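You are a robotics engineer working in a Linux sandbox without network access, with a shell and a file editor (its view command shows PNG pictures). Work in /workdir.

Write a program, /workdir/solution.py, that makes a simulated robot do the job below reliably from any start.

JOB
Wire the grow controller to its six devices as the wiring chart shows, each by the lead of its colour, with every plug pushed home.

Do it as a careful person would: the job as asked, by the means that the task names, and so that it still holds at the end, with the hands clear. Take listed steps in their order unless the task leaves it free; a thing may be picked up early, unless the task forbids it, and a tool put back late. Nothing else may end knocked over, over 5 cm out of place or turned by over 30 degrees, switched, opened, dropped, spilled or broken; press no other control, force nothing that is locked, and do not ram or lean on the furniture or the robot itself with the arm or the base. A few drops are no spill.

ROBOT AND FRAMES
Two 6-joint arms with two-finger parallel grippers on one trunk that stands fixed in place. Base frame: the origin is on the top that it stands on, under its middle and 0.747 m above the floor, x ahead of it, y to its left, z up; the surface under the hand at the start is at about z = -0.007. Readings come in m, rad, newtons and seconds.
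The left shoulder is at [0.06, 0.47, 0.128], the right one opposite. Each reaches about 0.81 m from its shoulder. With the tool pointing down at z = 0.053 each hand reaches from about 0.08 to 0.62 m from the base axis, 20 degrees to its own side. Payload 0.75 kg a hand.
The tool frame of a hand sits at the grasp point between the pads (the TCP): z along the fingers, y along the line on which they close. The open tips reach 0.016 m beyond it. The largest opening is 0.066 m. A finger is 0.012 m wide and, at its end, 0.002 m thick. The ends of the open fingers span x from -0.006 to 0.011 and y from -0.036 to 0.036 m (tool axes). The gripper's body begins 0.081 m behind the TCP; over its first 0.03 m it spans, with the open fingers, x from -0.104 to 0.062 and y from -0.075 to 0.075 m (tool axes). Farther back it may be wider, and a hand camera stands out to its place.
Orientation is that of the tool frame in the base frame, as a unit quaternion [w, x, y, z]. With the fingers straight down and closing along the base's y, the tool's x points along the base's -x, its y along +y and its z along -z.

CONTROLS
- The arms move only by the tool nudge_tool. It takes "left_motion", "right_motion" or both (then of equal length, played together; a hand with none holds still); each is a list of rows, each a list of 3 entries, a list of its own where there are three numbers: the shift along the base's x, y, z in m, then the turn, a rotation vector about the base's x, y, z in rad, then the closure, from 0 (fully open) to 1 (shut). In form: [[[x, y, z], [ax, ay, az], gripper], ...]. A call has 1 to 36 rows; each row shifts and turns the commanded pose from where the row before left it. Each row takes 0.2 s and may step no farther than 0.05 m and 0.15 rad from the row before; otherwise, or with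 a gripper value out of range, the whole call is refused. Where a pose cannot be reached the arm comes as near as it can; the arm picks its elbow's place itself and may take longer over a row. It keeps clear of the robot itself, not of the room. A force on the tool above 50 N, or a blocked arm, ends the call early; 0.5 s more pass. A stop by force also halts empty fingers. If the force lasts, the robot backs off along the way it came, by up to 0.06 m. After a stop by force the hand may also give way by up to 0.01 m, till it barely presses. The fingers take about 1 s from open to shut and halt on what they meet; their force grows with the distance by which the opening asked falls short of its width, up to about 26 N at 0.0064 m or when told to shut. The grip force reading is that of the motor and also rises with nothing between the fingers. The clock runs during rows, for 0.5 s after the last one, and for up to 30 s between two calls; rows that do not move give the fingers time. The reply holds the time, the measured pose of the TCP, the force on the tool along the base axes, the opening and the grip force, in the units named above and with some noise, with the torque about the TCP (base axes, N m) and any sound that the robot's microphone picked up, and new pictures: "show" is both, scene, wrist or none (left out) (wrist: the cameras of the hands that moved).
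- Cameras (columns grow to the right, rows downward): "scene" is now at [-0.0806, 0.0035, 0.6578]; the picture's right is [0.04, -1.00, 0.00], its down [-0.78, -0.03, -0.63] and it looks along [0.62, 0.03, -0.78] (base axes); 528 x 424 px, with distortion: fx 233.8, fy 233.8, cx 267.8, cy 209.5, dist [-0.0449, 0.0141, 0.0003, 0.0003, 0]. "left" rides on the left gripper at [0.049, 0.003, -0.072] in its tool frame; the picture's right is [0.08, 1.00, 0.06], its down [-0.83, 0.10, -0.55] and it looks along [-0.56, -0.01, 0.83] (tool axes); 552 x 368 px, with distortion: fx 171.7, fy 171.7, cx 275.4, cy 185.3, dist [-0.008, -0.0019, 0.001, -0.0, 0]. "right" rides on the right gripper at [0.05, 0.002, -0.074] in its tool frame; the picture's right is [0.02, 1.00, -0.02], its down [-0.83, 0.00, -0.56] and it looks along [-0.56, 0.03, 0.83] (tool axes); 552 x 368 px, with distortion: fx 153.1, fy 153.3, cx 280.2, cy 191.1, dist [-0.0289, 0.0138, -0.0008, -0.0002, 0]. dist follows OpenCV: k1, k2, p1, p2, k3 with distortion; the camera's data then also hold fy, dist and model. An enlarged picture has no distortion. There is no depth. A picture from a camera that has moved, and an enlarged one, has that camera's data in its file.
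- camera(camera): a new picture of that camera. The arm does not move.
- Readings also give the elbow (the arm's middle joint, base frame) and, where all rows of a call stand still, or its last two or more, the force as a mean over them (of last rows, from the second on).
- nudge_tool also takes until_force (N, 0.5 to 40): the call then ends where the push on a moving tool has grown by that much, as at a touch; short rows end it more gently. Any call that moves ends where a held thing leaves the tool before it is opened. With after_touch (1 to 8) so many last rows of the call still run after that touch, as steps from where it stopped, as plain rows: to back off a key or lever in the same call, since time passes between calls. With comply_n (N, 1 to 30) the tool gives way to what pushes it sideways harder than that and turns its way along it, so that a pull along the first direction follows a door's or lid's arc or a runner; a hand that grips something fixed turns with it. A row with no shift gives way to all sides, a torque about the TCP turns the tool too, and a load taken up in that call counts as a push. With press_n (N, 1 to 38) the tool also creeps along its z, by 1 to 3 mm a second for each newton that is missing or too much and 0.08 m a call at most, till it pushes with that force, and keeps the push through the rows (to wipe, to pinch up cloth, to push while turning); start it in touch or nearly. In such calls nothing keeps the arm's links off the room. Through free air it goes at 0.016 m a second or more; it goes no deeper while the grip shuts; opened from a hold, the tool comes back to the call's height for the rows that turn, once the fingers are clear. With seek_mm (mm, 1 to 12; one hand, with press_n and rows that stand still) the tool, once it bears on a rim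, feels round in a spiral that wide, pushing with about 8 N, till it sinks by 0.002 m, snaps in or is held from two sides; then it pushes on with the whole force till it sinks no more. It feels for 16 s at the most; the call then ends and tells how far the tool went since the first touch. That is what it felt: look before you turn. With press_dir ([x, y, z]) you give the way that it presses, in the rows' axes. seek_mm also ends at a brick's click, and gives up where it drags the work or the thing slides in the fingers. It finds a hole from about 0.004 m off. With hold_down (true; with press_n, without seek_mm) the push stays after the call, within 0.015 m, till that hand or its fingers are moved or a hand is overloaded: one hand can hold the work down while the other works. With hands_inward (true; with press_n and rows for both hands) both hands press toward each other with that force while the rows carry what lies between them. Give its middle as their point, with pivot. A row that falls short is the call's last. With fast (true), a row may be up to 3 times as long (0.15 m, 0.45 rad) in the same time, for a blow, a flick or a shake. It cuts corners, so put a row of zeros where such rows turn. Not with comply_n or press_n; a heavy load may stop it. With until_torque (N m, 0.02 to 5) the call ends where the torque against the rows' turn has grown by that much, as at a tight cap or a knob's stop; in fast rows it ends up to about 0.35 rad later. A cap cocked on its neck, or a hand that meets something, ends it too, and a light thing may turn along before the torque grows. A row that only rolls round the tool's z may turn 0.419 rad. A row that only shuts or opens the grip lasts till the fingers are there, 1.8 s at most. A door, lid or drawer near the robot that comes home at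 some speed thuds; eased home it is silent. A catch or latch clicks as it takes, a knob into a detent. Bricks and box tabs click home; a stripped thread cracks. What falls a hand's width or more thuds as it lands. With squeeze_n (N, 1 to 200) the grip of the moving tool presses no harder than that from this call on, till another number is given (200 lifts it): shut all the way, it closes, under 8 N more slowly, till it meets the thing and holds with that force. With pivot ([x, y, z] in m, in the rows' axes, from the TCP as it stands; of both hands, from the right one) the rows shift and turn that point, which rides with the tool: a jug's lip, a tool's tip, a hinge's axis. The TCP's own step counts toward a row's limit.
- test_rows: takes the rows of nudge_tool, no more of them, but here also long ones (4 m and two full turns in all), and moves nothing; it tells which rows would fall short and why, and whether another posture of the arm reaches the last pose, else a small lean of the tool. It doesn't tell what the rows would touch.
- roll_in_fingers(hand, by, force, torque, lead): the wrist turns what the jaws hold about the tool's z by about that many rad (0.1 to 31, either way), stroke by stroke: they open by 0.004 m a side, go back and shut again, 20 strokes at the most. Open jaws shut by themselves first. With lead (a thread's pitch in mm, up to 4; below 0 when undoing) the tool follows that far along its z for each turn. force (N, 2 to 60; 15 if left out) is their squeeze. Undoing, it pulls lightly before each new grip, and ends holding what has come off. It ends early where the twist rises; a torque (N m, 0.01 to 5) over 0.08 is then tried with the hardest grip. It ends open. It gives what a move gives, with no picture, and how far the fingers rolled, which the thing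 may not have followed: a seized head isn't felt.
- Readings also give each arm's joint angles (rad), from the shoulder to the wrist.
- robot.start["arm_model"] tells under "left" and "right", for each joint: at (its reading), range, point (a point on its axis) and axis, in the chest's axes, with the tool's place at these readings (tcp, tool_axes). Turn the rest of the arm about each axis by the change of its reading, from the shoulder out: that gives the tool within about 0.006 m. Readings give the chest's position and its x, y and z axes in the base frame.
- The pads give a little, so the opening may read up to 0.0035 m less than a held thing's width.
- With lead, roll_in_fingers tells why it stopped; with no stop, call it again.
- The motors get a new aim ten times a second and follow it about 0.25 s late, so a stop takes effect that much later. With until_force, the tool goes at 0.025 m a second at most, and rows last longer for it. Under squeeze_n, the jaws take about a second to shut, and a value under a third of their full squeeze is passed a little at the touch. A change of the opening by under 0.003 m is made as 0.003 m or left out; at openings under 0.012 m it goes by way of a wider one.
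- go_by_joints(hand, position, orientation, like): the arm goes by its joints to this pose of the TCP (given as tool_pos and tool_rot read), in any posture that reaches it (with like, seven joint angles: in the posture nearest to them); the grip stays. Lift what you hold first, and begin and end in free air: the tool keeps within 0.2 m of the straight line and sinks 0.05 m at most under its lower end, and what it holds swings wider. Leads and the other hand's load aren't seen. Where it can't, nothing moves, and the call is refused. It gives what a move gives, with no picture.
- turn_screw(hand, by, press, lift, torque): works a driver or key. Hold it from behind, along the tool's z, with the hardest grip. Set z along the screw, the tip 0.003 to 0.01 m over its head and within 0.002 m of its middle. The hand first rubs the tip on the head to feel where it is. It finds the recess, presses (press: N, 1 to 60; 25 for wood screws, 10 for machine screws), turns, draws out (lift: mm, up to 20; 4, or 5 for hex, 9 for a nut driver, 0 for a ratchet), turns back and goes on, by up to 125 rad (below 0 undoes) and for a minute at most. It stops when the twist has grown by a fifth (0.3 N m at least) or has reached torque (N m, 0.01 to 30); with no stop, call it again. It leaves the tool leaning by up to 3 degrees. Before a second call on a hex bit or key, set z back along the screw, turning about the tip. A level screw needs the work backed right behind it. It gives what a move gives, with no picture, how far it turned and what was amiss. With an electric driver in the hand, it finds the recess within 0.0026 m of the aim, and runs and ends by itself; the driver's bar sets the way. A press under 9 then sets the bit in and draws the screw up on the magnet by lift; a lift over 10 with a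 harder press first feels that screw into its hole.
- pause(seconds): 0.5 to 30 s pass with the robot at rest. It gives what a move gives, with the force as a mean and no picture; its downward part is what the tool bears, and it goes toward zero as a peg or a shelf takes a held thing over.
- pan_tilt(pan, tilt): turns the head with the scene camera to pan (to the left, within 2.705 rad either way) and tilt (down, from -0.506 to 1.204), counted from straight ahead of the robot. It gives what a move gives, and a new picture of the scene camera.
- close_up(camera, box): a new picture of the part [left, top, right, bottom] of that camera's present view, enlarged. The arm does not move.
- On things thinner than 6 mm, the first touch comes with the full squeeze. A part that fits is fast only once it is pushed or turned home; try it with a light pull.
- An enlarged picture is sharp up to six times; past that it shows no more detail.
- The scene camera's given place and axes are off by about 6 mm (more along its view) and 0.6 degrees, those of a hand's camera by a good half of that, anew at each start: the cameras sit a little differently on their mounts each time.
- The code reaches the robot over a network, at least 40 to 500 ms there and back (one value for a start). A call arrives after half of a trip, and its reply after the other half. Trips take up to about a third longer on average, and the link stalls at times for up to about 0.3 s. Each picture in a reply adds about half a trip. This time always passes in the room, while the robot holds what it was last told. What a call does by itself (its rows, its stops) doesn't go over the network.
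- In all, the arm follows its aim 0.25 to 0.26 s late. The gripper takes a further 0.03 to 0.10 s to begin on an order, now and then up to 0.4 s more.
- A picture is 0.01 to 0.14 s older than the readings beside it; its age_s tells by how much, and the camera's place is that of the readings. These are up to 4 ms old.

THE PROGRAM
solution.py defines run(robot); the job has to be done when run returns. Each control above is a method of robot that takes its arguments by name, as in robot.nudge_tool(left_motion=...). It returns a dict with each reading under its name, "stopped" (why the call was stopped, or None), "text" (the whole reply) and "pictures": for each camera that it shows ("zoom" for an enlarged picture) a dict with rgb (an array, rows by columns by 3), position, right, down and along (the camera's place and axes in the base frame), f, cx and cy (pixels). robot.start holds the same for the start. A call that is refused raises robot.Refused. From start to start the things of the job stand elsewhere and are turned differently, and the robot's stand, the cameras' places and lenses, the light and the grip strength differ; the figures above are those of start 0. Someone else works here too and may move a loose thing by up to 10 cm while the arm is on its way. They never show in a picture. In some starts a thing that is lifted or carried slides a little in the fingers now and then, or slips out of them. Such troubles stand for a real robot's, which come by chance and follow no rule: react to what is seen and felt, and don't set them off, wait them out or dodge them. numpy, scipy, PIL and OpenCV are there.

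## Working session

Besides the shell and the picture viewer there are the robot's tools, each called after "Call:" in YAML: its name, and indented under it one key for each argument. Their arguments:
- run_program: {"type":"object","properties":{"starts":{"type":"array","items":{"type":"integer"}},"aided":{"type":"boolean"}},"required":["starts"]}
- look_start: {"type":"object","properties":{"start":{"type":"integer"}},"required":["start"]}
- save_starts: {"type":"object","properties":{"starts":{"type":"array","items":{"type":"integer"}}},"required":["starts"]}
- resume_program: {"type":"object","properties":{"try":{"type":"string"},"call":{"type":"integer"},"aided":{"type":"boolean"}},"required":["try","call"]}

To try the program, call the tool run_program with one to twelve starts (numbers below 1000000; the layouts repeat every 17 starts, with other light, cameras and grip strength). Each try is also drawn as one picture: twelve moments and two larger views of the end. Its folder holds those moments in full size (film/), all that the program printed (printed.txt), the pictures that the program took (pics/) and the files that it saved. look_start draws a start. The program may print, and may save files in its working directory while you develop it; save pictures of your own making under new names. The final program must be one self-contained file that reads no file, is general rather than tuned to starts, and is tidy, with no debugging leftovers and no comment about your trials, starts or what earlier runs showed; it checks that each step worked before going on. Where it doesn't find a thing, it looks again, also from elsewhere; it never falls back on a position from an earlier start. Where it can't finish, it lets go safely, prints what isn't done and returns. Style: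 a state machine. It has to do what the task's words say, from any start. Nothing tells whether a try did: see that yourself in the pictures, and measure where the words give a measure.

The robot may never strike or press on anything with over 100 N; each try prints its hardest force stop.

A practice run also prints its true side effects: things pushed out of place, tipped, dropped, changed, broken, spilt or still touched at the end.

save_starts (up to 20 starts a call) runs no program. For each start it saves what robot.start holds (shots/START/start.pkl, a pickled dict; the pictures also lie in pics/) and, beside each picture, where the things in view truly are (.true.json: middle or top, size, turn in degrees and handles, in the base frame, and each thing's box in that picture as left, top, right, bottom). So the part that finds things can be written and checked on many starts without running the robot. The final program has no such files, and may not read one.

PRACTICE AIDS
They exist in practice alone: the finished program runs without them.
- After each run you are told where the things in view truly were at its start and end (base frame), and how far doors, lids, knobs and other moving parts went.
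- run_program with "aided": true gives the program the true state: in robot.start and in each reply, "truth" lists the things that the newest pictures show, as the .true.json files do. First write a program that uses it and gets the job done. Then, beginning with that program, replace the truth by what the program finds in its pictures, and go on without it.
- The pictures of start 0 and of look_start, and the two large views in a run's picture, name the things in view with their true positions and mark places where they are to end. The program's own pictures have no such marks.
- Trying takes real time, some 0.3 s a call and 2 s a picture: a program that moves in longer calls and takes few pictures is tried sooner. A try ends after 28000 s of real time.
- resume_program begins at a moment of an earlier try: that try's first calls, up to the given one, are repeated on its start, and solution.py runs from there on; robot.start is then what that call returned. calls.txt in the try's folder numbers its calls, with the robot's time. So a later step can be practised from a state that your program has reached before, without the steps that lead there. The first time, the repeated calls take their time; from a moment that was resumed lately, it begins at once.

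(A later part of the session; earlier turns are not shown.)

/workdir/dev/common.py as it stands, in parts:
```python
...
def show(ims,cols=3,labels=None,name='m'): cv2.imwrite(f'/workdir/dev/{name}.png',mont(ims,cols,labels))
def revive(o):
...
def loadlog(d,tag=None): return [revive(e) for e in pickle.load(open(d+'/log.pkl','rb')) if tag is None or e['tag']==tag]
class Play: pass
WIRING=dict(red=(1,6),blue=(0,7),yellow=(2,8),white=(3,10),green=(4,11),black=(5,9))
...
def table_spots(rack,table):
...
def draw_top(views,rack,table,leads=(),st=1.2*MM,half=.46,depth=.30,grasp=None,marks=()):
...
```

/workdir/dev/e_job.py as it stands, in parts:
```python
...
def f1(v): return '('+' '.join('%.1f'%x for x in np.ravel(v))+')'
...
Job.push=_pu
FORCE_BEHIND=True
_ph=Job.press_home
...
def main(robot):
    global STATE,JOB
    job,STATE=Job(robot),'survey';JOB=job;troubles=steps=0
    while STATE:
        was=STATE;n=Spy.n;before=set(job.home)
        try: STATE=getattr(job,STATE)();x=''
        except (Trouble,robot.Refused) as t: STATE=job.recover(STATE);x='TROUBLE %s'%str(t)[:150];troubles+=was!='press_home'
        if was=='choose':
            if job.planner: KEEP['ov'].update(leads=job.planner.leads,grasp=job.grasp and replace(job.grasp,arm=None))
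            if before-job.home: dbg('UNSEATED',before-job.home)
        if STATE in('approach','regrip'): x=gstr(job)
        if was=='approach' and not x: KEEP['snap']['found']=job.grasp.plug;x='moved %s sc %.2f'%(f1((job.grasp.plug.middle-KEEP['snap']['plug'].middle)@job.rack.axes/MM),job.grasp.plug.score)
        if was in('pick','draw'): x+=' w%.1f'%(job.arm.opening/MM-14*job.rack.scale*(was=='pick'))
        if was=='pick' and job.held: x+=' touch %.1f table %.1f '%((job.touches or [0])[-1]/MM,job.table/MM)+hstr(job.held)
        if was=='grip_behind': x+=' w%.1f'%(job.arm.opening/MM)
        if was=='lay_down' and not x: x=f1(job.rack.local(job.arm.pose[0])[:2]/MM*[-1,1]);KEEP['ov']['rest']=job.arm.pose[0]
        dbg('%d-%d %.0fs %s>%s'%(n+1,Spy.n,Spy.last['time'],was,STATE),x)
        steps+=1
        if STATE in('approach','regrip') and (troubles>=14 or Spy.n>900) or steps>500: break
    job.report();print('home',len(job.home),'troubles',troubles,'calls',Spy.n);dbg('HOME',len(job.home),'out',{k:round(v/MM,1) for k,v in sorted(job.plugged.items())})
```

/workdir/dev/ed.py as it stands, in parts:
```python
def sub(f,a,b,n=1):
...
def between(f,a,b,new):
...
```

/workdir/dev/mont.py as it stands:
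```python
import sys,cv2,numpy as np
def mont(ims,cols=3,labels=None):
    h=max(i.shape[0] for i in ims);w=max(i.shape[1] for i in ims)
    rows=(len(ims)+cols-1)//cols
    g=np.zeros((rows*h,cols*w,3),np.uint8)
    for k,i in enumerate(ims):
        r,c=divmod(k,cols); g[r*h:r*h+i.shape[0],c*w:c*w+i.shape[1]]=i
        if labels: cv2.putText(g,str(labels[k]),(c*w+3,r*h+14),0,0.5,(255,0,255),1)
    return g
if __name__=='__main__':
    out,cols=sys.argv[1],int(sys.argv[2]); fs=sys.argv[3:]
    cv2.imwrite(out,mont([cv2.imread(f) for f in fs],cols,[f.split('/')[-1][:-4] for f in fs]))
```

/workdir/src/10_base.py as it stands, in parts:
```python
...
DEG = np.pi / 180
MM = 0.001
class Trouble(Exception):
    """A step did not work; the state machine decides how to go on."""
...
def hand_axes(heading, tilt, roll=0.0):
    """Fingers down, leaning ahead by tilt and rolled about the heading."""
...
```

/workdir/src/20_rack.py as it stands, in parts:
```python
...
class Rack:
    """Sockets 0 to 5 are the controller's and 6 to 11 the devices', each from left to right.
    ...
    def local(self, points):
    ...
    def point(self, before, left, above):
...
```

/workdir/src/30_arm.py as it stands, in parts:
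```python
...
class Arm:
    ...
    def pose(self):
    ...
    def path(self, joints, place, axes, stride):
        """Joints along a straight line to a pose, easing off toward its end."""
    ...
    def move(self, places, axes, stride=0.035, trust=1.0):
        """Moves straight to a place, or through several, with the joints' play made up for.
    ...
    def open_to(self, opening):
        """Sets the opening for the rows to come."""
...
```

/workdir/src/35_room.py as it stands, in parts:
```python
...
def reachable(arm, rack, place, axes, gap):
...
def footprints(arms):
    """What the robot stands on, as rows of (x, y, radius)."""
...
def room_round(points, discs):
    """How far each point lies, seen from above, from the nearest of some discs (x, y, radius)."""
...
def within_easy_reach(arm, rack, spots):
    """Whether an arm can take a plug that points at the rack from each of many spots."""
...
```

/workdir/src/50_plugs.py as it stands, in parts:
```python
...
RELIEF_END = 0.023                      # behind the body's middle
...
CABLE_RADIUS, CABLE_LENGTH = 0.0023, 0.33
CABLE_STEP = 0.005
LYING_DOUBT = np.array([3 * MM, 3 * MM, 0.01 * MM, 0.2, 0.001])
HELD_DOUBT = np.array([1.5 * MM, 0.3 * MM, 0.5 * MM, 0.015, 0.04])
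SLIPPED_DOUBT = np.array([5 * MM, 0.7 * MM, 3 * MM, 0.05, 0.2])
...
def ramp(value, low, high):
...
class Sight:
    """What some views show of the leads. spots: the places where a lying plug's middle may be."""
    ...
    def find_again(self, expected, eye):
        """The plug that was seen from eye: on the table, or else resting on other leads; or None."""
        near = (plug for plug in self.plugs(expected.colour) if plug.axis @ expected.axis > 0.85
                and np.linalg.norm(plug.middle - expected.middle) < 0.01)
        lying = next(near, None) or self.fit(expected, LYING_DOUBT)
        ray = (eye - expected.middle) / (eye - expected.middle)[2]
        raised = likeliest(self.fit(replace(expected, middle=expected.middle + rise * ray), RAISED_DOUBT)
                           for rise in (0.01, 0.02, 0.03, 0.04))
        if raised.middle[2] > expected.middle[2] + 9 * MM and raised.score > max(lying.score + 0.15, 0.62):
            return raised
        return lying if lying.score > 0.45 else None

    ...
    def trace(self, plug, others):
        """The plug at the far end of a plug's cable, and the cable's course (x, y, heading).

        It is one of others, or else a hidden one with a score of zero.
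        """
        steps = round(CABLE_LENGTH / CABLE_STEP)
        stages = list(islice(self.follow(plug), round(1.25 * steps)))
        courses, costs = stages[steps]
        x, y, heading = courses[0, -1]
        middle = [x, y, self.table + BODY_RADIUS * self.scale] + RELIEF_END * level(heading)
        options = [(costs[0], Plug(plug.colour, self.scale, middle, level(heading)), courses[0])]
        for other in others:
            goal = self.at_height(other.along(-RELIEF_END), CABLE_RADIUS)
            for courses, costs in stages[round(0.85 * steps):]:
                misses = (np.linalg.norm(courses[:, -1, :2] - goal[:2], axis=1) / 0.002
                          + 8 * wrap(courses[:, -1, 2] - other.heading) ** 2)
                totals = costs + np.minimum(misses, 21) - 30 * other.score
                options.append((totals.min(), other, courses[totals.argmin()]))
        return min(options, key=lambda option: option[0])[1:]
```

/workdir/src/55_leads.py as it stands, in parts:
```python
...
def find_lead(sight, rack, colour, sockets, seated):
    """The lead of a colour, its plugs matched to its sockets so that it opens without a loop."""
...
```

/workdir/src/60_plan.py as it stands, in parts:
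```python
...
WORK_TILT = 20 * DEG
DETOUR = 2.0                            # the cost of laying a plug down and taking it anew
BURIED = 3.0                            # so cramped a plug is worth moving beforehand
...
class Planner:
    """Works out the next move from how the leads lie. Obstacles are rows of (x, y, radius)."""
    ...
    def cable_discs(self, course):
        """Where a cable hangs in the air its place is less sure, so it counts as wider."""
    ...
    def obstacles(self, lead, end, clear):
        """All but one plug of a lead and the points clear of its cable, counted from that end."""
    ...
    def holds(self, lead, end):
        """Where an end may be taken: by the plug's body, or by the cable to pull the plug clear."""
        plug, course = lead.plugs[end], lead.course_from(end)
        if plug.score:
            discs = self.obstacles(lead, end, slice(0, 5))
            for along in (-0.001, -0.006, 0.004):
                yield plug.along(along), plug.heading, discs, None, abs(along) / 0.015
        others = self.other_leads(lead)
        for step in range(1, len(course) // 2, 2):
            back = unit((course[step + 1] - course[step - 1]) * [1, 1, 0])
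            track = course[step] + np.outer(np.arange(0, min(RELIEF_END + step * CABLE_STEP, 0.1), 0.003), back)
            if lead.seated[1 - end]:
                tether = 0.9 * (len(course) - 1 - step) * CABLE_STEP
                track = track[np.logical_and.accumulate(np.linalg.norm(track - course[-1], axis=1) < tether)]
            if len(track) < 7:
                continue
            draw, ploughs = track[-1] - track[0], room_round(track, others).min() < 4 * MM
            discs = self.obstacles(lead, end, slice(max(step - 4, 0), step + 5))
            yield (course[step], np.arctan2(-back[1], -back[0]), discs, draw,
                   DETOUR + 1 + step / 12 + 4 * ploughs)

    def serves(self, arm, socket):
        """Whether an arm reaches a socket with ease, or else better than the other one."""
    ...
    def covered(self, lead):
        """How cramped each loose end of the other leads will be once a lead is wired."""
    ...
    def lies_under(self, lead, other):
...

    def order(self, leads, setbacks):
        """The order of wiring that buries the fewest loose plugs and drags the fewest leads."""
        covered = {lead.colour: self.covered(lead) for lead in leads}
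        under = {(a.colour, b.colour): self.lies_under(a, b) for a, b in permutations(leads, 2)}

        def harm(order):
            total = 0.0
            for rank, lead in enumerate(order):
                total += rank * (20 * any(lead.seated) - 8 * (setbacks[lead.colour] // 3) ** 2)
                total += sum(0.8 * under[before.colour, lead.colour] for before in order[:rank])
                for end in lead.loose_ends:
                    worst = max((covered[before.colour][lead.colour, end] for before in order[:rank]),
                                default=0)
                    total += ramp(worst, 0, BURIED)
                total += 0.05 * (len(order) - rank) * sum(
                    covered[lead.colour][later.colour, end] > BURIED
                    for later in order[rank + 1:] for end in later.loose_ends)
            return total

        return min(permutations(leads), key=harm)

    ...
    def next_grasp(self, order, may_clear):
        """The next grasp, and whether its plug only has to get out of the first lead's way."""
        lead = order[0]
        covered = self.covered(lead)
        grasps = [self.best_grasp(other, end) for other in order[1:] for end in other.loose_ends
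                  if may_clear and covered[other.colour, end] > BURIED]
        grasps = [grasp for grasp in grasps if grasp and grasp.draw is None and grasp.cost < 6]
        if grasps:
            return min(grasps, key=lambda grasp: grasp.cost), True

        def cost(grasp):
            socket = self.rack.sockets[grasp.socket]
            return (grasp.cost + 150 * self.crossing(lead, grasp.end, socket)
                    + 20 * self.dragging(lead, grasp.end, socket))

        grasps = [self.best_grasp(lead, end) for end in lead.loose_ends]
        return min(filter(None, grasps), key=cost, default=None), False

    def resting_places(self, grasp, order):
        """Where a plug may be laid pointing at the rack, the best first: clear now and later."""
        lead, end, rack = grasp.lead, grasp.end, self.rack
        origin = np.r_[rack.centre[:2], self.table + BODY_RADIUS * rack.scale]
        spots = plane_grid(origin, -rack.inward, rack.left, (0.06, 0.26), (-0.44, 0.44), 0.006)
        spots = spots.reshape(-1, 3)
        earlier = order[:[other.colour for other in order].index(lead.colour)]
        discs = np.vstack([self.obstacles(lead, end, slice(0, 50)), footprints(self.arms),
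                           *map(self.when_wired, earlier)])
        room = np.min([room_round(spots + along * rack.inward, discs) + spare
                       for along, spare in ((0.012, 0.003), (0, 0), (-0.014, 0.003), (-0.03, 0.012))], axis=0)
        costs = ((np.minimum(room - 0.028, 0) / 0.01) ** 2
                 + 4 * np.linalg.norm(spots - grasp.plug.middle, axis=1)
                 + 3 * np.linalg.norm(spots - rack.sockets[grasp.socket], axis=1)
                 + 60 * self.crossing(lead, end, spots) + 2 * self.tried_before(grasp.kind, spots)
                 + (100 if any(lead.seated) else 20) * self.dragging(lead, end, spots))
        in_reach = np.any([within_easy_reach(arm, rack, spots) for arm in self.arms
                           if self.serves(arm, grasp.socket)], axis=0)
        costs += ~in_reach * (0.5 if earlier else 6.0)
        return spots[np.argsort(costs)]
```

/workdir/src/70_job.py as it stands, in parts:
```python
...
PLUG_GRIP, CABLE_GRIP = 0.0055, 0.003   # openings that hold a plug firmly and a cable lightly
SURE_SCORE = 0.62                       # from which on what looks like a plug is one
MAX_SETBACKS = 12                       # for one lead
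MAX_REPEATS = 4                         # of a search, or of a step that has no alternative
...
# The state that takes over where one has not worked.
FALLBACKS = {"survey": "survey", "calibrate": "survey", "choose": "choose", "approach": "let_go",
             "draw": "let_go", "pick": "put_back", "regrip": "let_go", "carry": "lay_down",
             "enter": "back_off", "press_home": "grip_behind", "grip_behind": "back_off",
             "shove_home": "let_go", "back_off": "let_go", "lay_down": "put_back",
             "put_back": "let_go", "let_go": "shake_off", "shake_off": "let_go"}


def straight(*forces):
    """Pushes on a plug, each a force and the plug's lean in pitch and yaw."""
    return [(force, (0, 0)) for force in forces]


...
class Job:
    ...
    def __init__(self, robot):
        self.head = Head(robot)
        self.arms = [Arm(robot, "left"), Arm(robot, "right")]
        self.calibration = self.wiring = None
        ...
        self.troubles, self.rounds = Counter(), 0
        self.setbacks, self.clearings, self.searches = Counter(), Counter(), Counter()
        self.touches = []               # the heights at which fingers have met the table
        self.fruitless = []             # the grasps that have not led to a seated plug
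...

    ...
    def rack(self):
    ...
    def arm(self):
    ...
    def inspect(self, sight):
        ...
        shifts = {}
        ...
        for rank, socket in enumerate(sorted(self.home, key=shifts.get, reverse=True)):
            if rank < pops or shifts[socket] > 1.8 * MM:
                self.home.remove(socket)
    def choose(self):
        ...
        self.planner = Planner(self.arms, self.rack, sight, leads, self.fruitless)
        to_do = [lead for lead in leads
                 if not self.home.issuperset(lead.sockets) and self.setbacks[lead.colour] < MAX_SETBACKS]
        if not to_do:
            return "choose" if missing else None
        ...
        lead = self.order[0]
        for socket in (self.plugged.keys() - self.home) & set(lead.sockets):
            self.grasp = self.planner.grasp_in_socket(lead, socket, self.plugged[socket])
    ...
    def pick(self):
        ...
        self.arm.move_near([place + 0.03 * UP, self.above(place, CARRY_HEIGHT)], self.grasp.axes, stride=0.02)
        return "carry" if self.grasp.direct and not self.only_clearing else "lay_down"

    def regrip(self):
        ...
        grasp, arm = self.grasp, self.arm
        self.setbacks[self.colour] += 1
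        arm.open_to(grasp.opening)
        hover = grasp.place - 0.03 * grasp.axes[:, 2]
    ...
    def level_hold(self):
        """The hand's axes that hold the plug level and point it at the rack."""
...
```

View /workdir/dev/m.png

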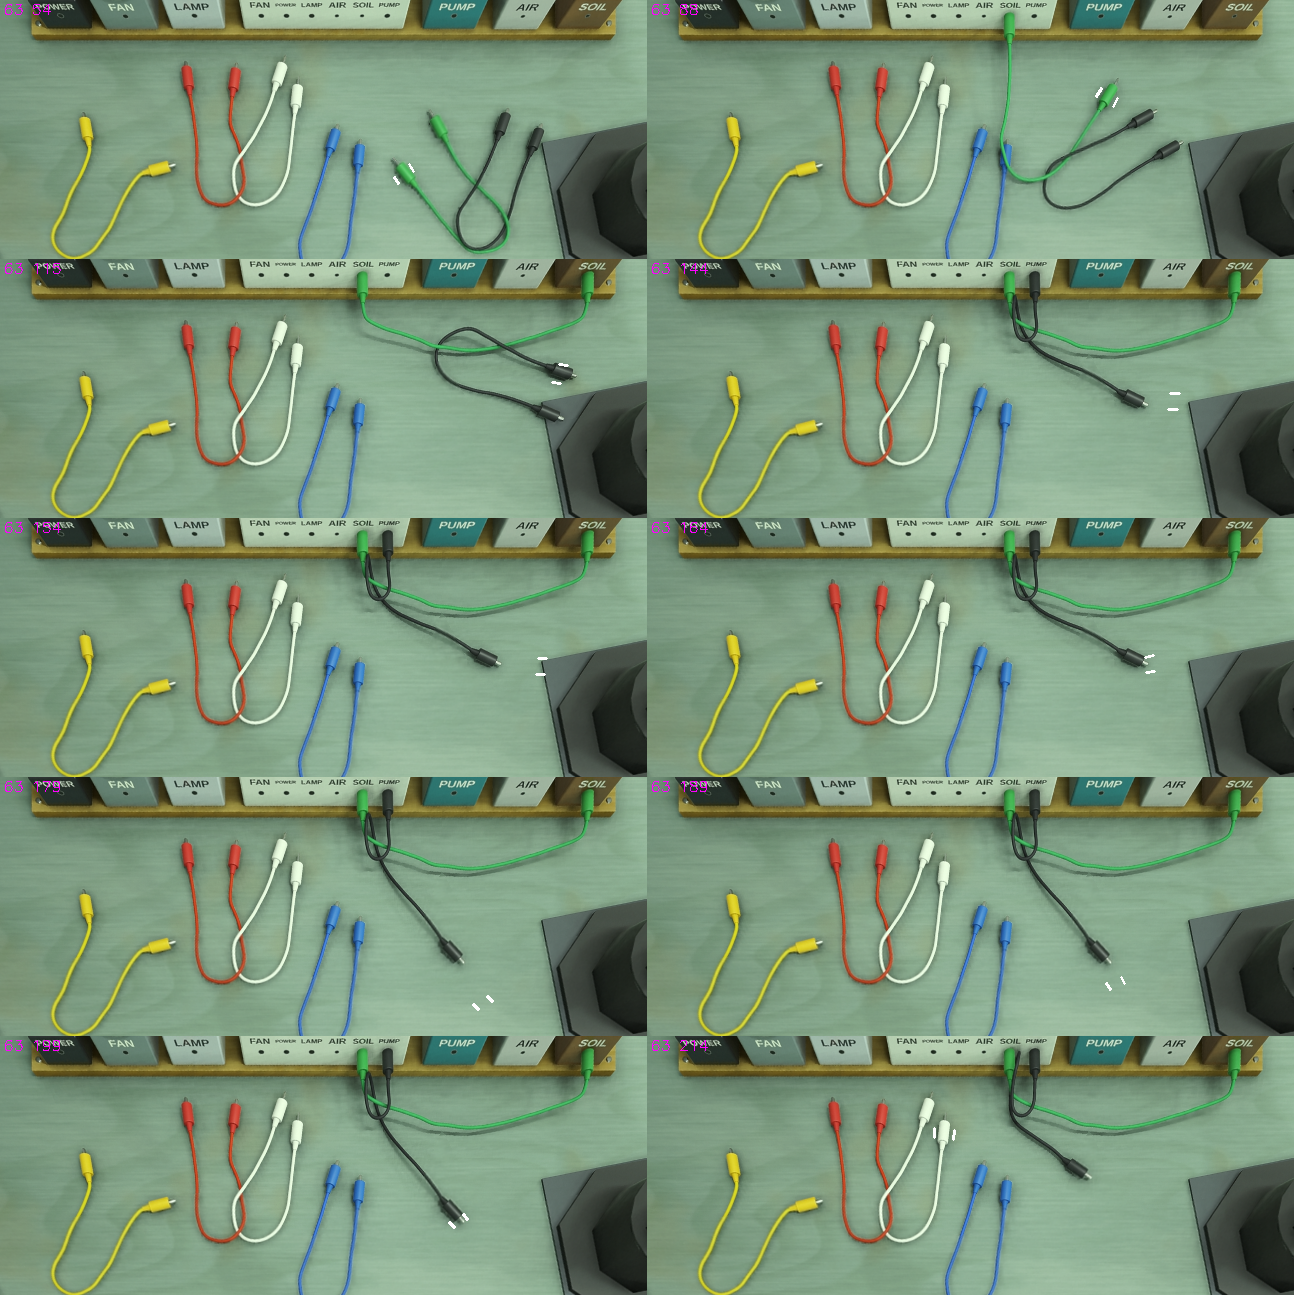

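```bash
cd /workdir && python dev/ov.py 025_63:245..345 1.3 2>&1 | tail -3; cp dev/m.png /tmp/m1.png; cat > /tmp/a.py <<'E'
import sys;sys.path.insert(0,'/workdir/dev')
from common import *
seen={}
for d in sorted(glob.glob('runs/02[0-9]_start*')+glob.glob('runs/019_start*'),reverse=True):
    s=int(d.split('start')[1])
    if s%17 in seen or not os.path.exists(d+'/log.pkl'): continue
    L=[e for e in pickle.load(open(d+'/log.pkl','rb')) if e['tag']=='overview']
    if L: seen[s%17]=(d,L[0])
pickle.dump(seen,open('dev/first.pkl','wb'));print(sorted(seen))
ims=[];lab=[]
for k,(d,e) in sorted(seen.items()):
    e=revive(e);ims.append(draw_top(e['views'],e['rack'],e['table'],st=1.35*MM,half=.42,depth=.33)[30:]);lab.append('L%d'%k)
show(ims,3,lab)
E
python /tmp/a.py
```

```text
[0, 1, 2, 3, 4, 5, 6, 7, 8, 9, 10, 11, 12, 13, 14, 15, 16]
```

View /tmp/m1.png

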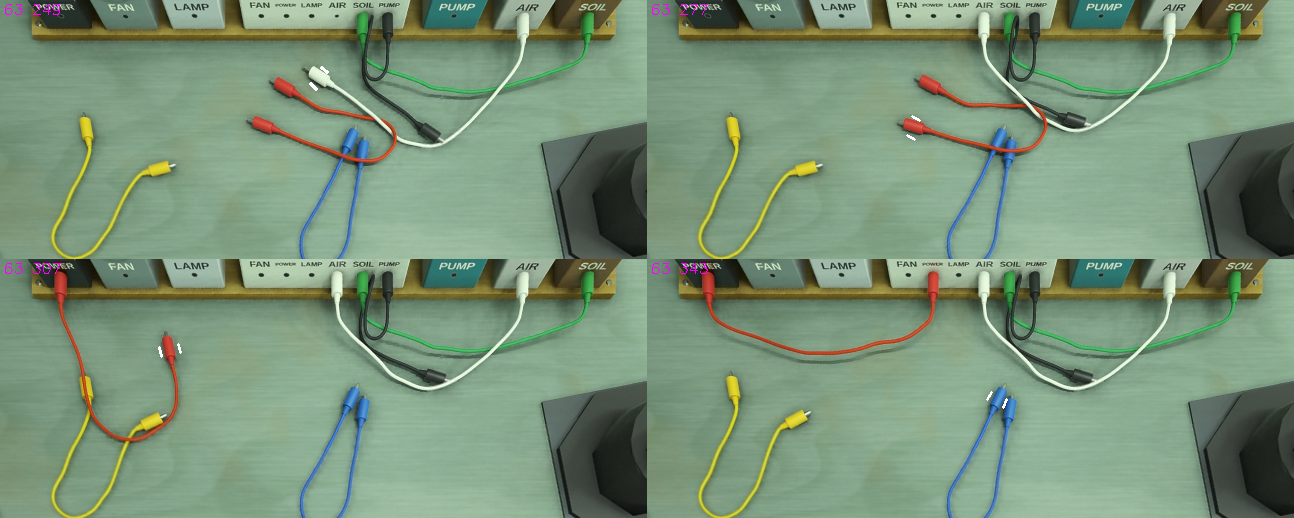

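View /workdir/dev/m.png

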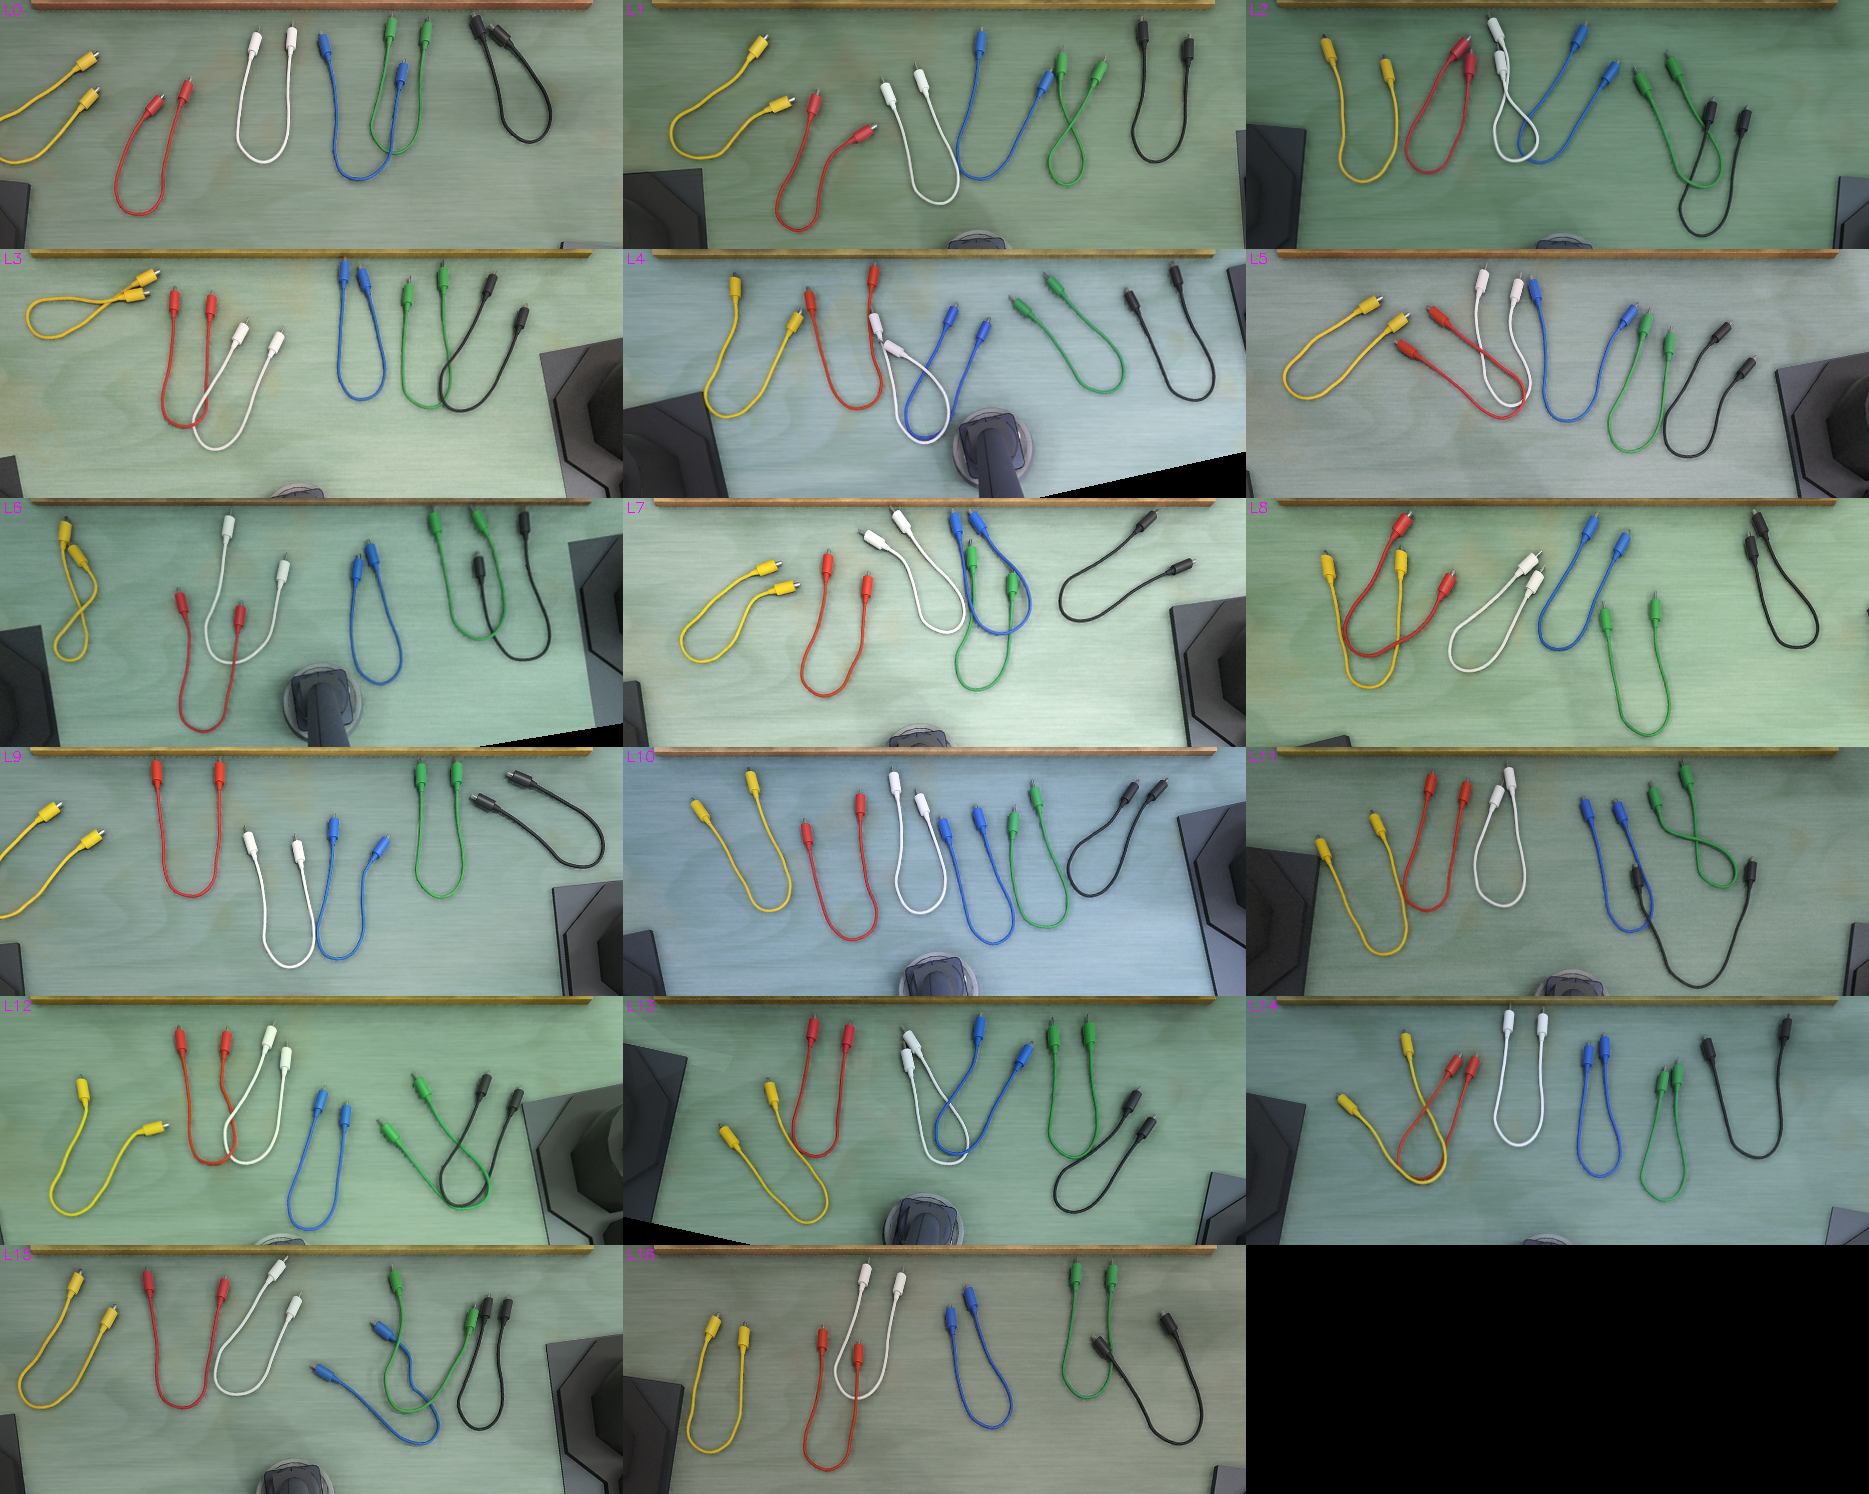

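```bash
cd /workdir
cat > /tmp/e.py <<'E'
import sys;sys.path.insert(0,'/workdir/dev');from ed import *
J,P,L='src/70_job.py','src/60_plan.py','src/50_plugs.py'
sub(J,'''SURE_SCORE = 0.62                       # from which on what looks like a plug is one
''','''LOOSE_STAND_OUT = 0.0025                # a plug that stands out farther is not home
''')
sub(L,'''CABLE_STEP = 0.005
''','''CABLE_STEP = 0.005
SURE_SCORE = 0.62                       # from which on what looks like a plug is one
''')
sub(L,'raised.score > max(lying.score + 0.15, 0.62)','raised.score > max(lying.score + 0.15, SURE_SCORE)')
sub(L,'''        if raised.middle[2] > expected.middle[2] + 9 * MM and raised.score > max(lying.score + 0.15, SURE_SCORE):
''','''        rise = raised.middle[2] - expected.middle[2]
        if rise > 9 * MM and raised.score > max(lying.score + 0.15, SURE_SCORE):
''')
sub(L,'''        It is one of others, or else a hidden one with a score of zero.
''','''        It is one of others, or else a hidden one with a score of zero. A cable with a loop in
        the air looks shorter than it is.
''')
sub(L,'''            for courses, costs in stages[round(0.85 * steps):]:
''','''            for step in range(round((0.4 if other.score > SURE_SCORE else 0.85) * steps), len(stages)):
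                courses, costs = stages[step]
''')
sub(L,'''totals = costs + np.minimum(misses, 21) - 30 * other.score''','''totals = costs + np.minimum(misses, 21) + max(0.85 * steps - step, 0) - 30 * other.score''')
sub(J,'''            if rank < pops or shifts[socket] > 1.8 * MM:''','''            if rank < pops or self.plugged.get(socket, np.inf) > LOOSE_STAND_OUT:''')
sub(J,'''        self.setbacks, self.clearings, self.searches = Counter(), Counter(), Counter()
''','''        self.setbacks, self.clearings, self.searches, self.regrips = (Counter() for _ in range(4))
''')
sub(J,'''        to_do = [lead for lead in leads
                 if not self.home.issuperset(lead.sockets) and self.setbacks[lead.colour] < MAX_SETBACKS]
''','''        to_press = {socket for socket in self.plugged.keys() - self.home if self.regrips[socket] < MAX_REPEATS}
        to_do = [lead for lead in leads if to_press.intersection(lead.sockets)
                 or lead.loose_ends and self.setbacks[lead.colour] < MAX_SETBACKS]
''')
sub(J,'''        for socket in (self.plugged.keys() - self.home) & set(lead.sockets):''','''        for socket in to_press.intersection(lead.sockets):''')
sub(J,'''        self.setbacks[self.colour] += 1
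        arm.open_to(grasp.opening)''','''        self.regrips[grasp.socket] += 1
        arm.open_to(grasp.opening)''')
# draws
sub(P,'''            track = course[step] + np.outer(np.arange(0, min(RELIEF_END + step * CABLE_STEP, 0.1), 0.003), back)
            if lead.seated[1 - end]:
                tether = 0.9 * (len(course) - 1 - step) * CABLE_STEP
                track = track[np.logical_and.accumulate(np.linalg.norm(track - course[-1], axis=1) < tether)]
            if len(track) < 7:
                continue
            draw, ploughs = track[-1] - track[0], room_round(track, others).min() < 4 * MM
            discs = self.obstacles(lead, end, slice(max(step - 4, 0), step + 5))
            yield (course[step], np.arctan2(-back[1], -back[0]), discs, draw,
                   DETOUR + 1 + step / 12 + 4 * ploughs)
''','''            goal = course[step] + min(RELIEF_END + step * CABLE_STEP, 0.1) * back
            goal -= max(self.rack.local(goal)[0] + 0.08, 0) * self.rack.inward
            track = np.linspace(course[step], goal, 30)
            if lead.seated[1 - end]:
                reach = np.linalg.norm(track - course[-1], axis=1)
                tether = max(0.9 * (len(course) - 1 - step) * CABLE_STEP, reach[0])
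                track = track[np.logical_and.accumulate(reach <= tether)]
            draw, ploughs = track[-1] - track[0], room_round(track, others).min() < 4 * MM
            if np.linalg.norm(draw) > 0.018:
                discs = self.obstacles(lead, end, slice(max(step - 4, 0), step + 5))
                yield (course[step], np.arctan2(-back[1], -back[0]), discs, draw,
                       DETOUR + 1 + step / 12 + 4 * ploughs)
''')
sub(P,'''    def order(self, leads, setbacks):''','''    def is_pinned(self, lead):
        """Whether a lead lies under another, so that laying its plugs aside may hook the two."""
        return any(self.lies_under(lead, other) for other in self.leads if other is not lead)

    def order(self, leads, setbacks):''')
sub(P,'''        under = {(a.colour''','''        pinned = {lead.colour: self.is_pinned(lead) for lead in leads}
        under = {(a.colour''')
sub(P,'''                    total += ramp(worst, 0, BURIED)''','''                    total += ramp(worst, 0, BURIED) * (1 + pinned[lead.colour])''')
sub(P,'''                  if may_clear and covered[other.colour, end] > BURIED]''','''                  if may_clear and covered[other.colour, end] > BURIED and not self.is_pinned(other)]''')
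sub(P,'''    def resting_places(self, grasp, order):''','''    def snags(self, lead):
        """The seated cables that cross a loose lead, though their sockets lie aside from its own."""
        def span(some_lead):
            return self.rack.sockets[some_lead.sockets] @ self.rack.left

        return [other.course for other in self.leads if any(other.seated) and not any(lead.seated)
                and (span(other).min() > span(lead).max() or span(other).max() < span(lead).min())
                and room_round(lead.course, self.cable_discs(other.course)).min() < 0]

    def hauling_place(self, grasp, axes):
        """Where to take a plug so that all of its lead comes free of its snags."""
        places = np.array([self.rack.point(*spot) for spot in product(
            (0.12, 0.16, 0.2, 0.24), np.linspace(-0.45, 0.45, 31), (0.08, 0.13, 0.18, 0.23))])
        short = np.maximum(CABLE_LENGTH + 0.11 - cdist(places, np.vstack(self.snags(grasp.lead))).min(1), 0)
        costs = (15 * short + self.rack.local(places) @ [3, 0, 3]
                 + np.linalg.norm(places - self.rack.sockets[grasp.socket], axis=1))
        for place in places[np.argsort(costs)]:
            if reachable(grasp.arm, self.rack, place, axes, 0.01):
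                return place
        raise Trouble(f"there is no room to haul the {grasp.lead.colour} lead free")

    def resting_places(self, grasp, order):''')
sub(J,'''        return "carry" if self.grasp.direct and not self.only_clearing else "lay_down"
''','''        if self.only_clearing or not self.grasp.direct:
            return "lay_down"
        return "haul" if self.planner.snags(self.grasp.lead) else "carry"

    def haul(self):
        """Pulls the whole lead out from among the cables that could hold its other end back."""
        axes = self.level_hold()
        self.arm.move(self.planner.hauling_place(self.grasp, axes), axes, stride=0.02)
        return "carry"
''')
between(J,'FALLBACKS = {','\n\n\ndef straight','''FALLBACKS = {"survey": "survey", "calibrate": "survey", "choose": "choose", "approach": "let_go",
             "draw": "let_go", "pick": "put_back", "regrip": "let_go", "haul": "lay_down",
             "carry": "lay_down", "enter": "back_off", "press_home": "grip_behind",
             "grip_behind": "back_off", "shove_home": "let_go", "back_off": "let_go",
             "lay_down": "put_back", "put_back": "let_go", "let_go": "shake_off",
             "shake_off": "let_go"}''')
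sub('dev/e_job.py','FORCE_BEHIND=True','FORCE_BEHIND=False')
sub('dev/e_job.py',"        if was=='grip_behind':","        if was=='haul': x+=' HAUL'+f1(job.rack.local(job.arm.pose[0])/MM*[-1,1,1])\n        if was=='grip_behind':")
E
cat dev/ed.py; python /tmp/e.py; grep -n "FALLBACKS = " -A9 src/70_job.py; cat dev/t_plan.py dev/sum.py
```

```text
def sub(f,a,b,n=1):
    f='/workdir/'+(f if '/' in f else 'src/'+f);s=open(f).read();assert s.count(a)>=1,(f,a);open(f,'w').write(s.replace(a,b,n))
def between(f,a,b,new):
    f='/workdir/'+(f if '/' in f else 'src/'+f);s=open(f).read();i=s.index(a);j=s.index(b,i) if b else len(s);open(f,'w').write(s[:i]+new+s[j:])
15:FALLBACKS = {"survey": "survey", "calibrate": "survey", "choose": "choose", "approach": "let_go",
16-             "draw": "let_go", "pick": "put_back", "regrip": "let_go", "haul": "lay_down",
17-             "carry": "lay_down", "enter": "back_off", "press_home": "grip_behind",
18-             "grip_behind": "back_off", "shove_home": "let_go", "back_off": "let_go",
19-             "lay_down": "put_back", "put_back": "let_go", "let_go": "shake_off",
20-             "shake_off": "let_go"}
21-
22-
23-def straight(*forces):
24-    """Pushes on a plug, each a force and the plug's lean in pitch and yaw."""
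from common import *
# re-plan on logged overviews: t_plan.py 019_43 ...
for d in sys.argv[1:]:
    for e in loadlog('/workdir/runs/'+d.replace('_','_start'),'overview'):
        if not e.get('grasp'): continue
        rack=Rack(e['rack'].shape);S=Sight(e['views'],table_spots(rack,e['table']),rack.scale);t=time.time()
        P=Planner(e['arms'],rack,S,e['leads'],[]);o=e['grasp']
        lead=[l for l in e['leads'] if l.colour==o.lead.colour][0];g=P.best_grasp(lead,o.end)
        f=lambda g:'c%.1f %s tilt%.0f roll%.0f off%.0f'%(g.cost,'DRAW'*(g.draw is not None),np.arcsin(-g.axes[2,0])/DEG,np.arcsin(g.axes[2,1])/DEG,(g.hold-g.plug.middle)@g.plug.axis/MM)
        if g is None or f(o)!=f(g) or not g.direct: print(d,e['call'],lead.colour,o.socket,'old',f(o),'| new',g and(g.arm.side,f(g),g.direct),'%.1fs'%(time.time()-t))
import sys,re,glob
# compact digest of tries: one line per pick.  sum.py RUN.. [-a all lines, else only irregular ones]
full='-a' in sys.argv
for d in [g for a in sys.argv[1:] if a[0]!='-' for g in sorted(glob.glob('/workdir/runs/%s*'%a if '_' not in a else '/workdir/runs/'+a),key=lambda g:int(re.search(r'start(\d+)',g)[1]))]:
    lines=[''];end=''
    for l in open(d+'/log.txt'):
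        l=l.rstrip();m=re.match(r'(\d+)-(\d+) (\d+)s (\w+)>(\w+) ?(.*)',l)
        if m:
            a,b,t,s0,s1,x=m.groups()
            if s0=='choose': lines.append(b+' '+x.split(' |')[0]+':')
            elif 'TROUBLE' in x: lines[-1]+=' !%s@%s %s'%(s0,b,re.sub(r'the |lead |fingers |is |it was ','',x[8:])[:26]+''.join(re.findall(r' w-?\d\S*',x)))
            elif s0 in('pick','draw'): lines[-1]+=' '+x.split()[0]
            elif s0=='lay_down': lines[-1]+=' lay'+re.sub(r'\.\d','',x)
            elif s0 not in('approach','carry','enter','press_home','let_go','survey','calibrate','recover','finish'): lines[-1]+=' '+s0
        elif l.startswith('    to (3'): lines[-1]+='>'
        elif l.startswith('    to'): lines[-1]+='.'
        elif 'heard' in l:
            h=l.split('heard: ')[1]
            if h!='snap': lines[-1]+=' !'+h[:20]+'@'+l.split(']')[0].split('[')[1]
        elif l.startswith('    push') and l.endswith('snap'): lines[-1]+=' '+l.split()[1]+'N/'+l.split('(')[1].split()[0]+'!'*(float(l.split()[1])>14 or 'rock' in l)
        elif l.startswith('    push') and 'rock' in l: lines[-1]+='~'
        elif l.startswith('calls'): end+=l
        elif l.startswith('HOME'): end=l.split(' out')[0]+' '
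        elif 'Error' in l or l.startswith(('UNSEATED','SEARCH')): lines[-1]+=' !'+l
        elif 'STOP' in l: lines[-1]+=' !STOP'
    s=int(re.search(r'start(\d+)',d)[1]);print('==',d[14:],'L%d'%(s%17),end,'picks',len(lines)-2,'clear',sum('CLEAR' in l for l in lines),'snaps',sum('N/' in l for l in lines))
    for l in lines:
        if l and(full or '!' in l or 'DRAW' in l or l.split(':')[-1].count('>')>1): print(l[:230])
```

```bash
cd /workdir && cat > dev/t_haul.py <<'E'
from common import *
from multiprocessing import Pool
def f(d):
    out=[]
    for e in loadlog(d,'overview'):
        g=e.get('grasp')
        if not g or not g.direct: continue
        rack=Rack(e['rack'].shape);S=Play();S.table=e['table']
        P=Planner(e['arms'],rack,S,e['leads'],[])
        if not P.snags(g.lead): continue
        g.arm=[a for a in e['arms'] if P.serves(a,g.socket)][0];t=time.time()
        h=P.hauling_place(g,hand_axes(rack.heading,WORK_TILT))
        print(d[-7:],e['call'],g.lead.colour,g.socket,rack.local(h)/MM,'gap %.0f'%(cdist([h],np.vstack(P.snags(g.lead))).min()/MM),'%.1fs'%(time.time()-t))
        out.append((draw_top(e['views'],rack,e['table'],st=1.7*MM,grasp=g,marks=[h*[1,1,0]]),'%s %d'%(d[-2:],e['call'])))
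    return out
R=sum(Pool(2).map(f,sorted(glob.glob('/workdir/runs/%s_start*'%sys.argv[1]))),[])
show([r[0] for r in R],3,[r[1] for r in R])
E
python dev/t_haul.py 025; cat > /tmp/a.py <<'E'
import sys;sys.path.insert(0,'/workdir/dev')
from common import *
f=lambda g:g and '%s %s%d c%.1f %s tilt%.0f roll%.0f hold %s'%(g.arm.side,g.lead.colour,g.end,g.cost,'' if g.draw is None else 'DRAW%s'%(g.draw@rack.axes/MM),np.arcsin(-g.axes[2,0])/DEG,np.arcsin(g.axes[2,1])/DEG,rack.local(g.hold)/MM)
for d,calls in(('63',(144,179)),('50',(54,586))):
  for e in loadlog('runs/025_start'+d,'overview'):
    if e['call'] not in calls: continue
    rack=Rack(e['rack'].shape);S=Sight(e['views'],table_spots(rack,e['table']),rack.scale)
    leads=[find_lead(S,rack,c,WIRING[c],e['seated']) for c in WIRING]
    P=Planner(e['arms'],rack,S,leads,[]);o=P.order([l for l in leads if l.loose_ends],Counter());g,c=P.next_grasp(o,True)
    print(d,e['call'],[l.colour for l in o],f(g),c)
E
python /tmp/a.py; python dev/t_haul.py 025 >/dev/null
```

```text
start47 265 blue 7 [-240.  390.   80.] gap 457 0.0s
start50 550 white 10 [-240. -390.   80.] gap 450 0.0s
start60 187 blue 7 [-200.  450.   80.] gap 503 0.0s
start63 277 red 6 [-160.  420.   80.] gap 459 0.0s
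start64 343 blue 7 [-240.  390.   80.] gap 456 0.0s
start55 519 blue 7 [-240.  420.   80.] gap 484 0.0s
start58 182 white 3 [-240. -390.   80.] gap 441 0.0s
start58 216 white 10 [-240. -390.   80.] gap 455 0.0s
start58 546 white 10 [-240. -390.   80.] gap 456 0.0s
start66 249 white 10 [-240. -330.   80.] gap 454 0.0s
start69 490 white 10 [-240. -390.   80.] gap 449 0.0s
63 144 ['black', 'white', 'red', 'blue', 'yellow'] right black1 c2.8  tilt-0 roll12 hold [-137.09 -210.01  -29.88] False
63 179 ['black', 'white', 'red', 'blue', 'yellow'] right black1 c0.1  tilt20 roll0 hold [-182.65 -165.25  -29.88] False
50 54 ['black', 'green', 'white', 'red', 'yellow', 'blue'] right black0 c0.4  tilt20 roll0 hold [-133.04 -220.05  -30.43] False
50 586 ['white'] left white0 c55.0 DRAW[-52.93 -21.65   0.  ] tilt20 roll0 hold [-27.07  42.81 -31.21] False
```

View /workdir/dev/m.png

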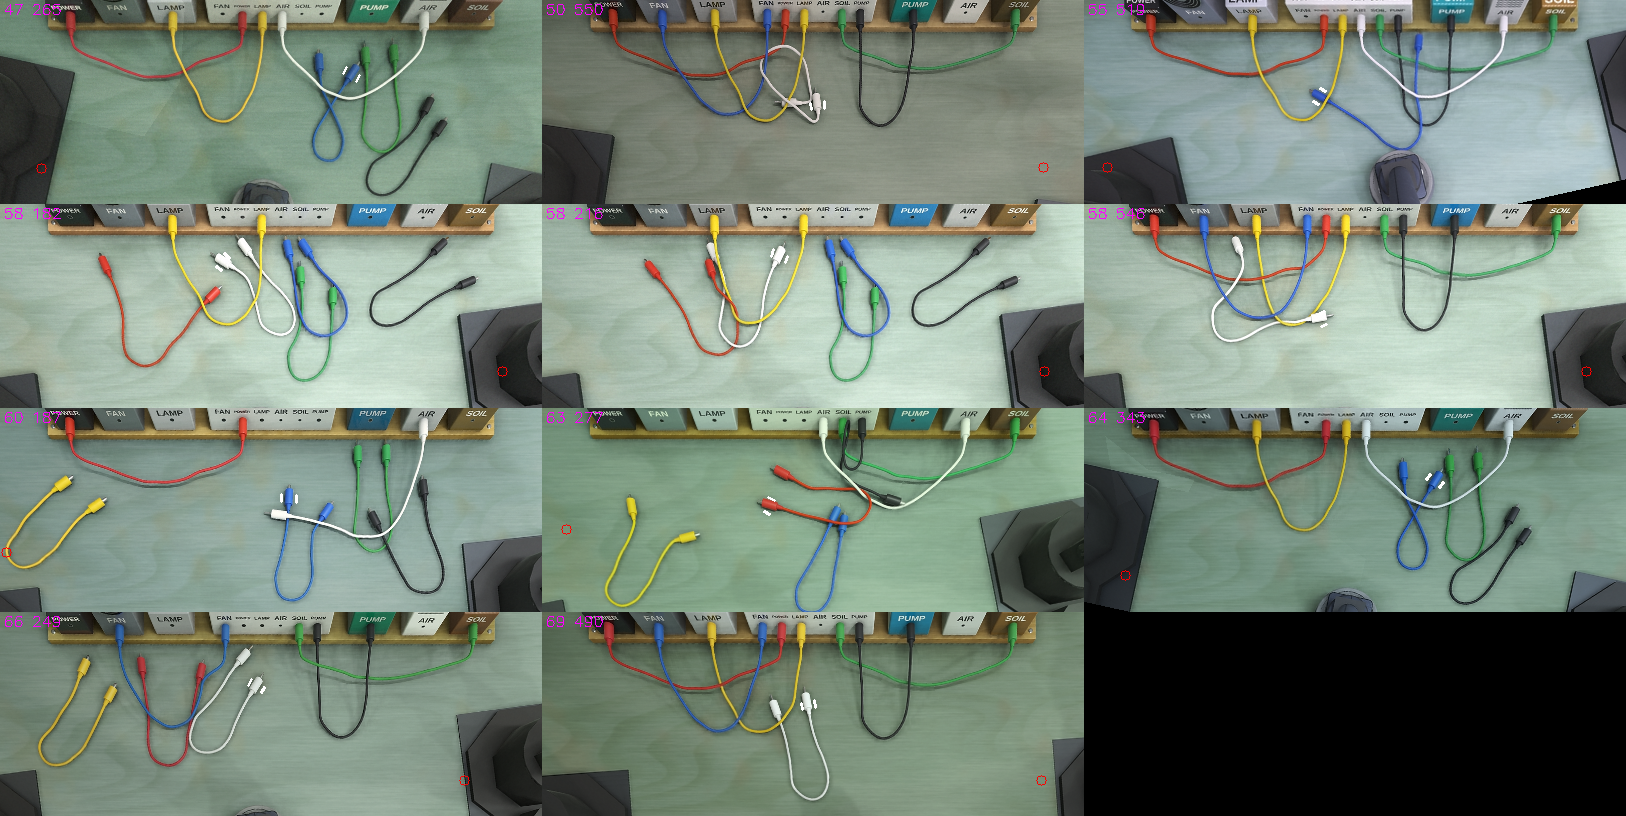

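```bash
cd /workdir && cat > /tmp/e.py <<'E'
import sys;sys.path.insert(0,'/workdir/dev');from ed import *
P='src/60_plan.py'
sub(P,'''"""The seated cables that cross a loose lead, though their sockets lie aside from its own."""''','''"""The seated cables that lie over a loose lead, though their sockets are aside from its own."""''')
sub(P,'''and room_round(lead.course, self.cable_discs(other.course)).min() < 0]''','''and self.lies_under(lead, other)]''')
sub(P,'''            (0.12, 0.16, 0.2, 0.24), np.linspace(-0.45, 0.45, 31), (0.08, 0.13, 0.18, 0.23))])
''','''            (0.1, 0.13, 0.16, 0.19), np.linspace(-0.39, 0.39, 27), (0.08, 0.13, 0.18, 0.23))])
        places = places[within_easy_reach(grasp.arm, self.rack, places)
                        & (room_round(places, footprints(self.arms)) > 0.04)]
''')
sub('dev/t_haul.py',"S=Play();S.table=e['table']","S=Sight(e['views'],table_spots(rack,e['table'])[::7],rack.scale)")
sub('dev/t_haul.py',"if not g or not g.direct:","if not g or not g.direct or any(g.lead.seated):")
E
python /tmp/e.py; python dev/t_haul.py 025
```

```text
start60 187 blue 7 [-160.  390.   80.] gap 441 0.0s
start69 490 white 10 [-190. -330.  230.] gap 438 0.0s
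start47 265 blue 7 [-190.  240.  230.] gap 373 0.0s
start58 216 white 10 [-190. -240.  230.] gap 372 0.0s
start58 546 white 10 [-190. -240.  230.] gap 373 0.0s
```

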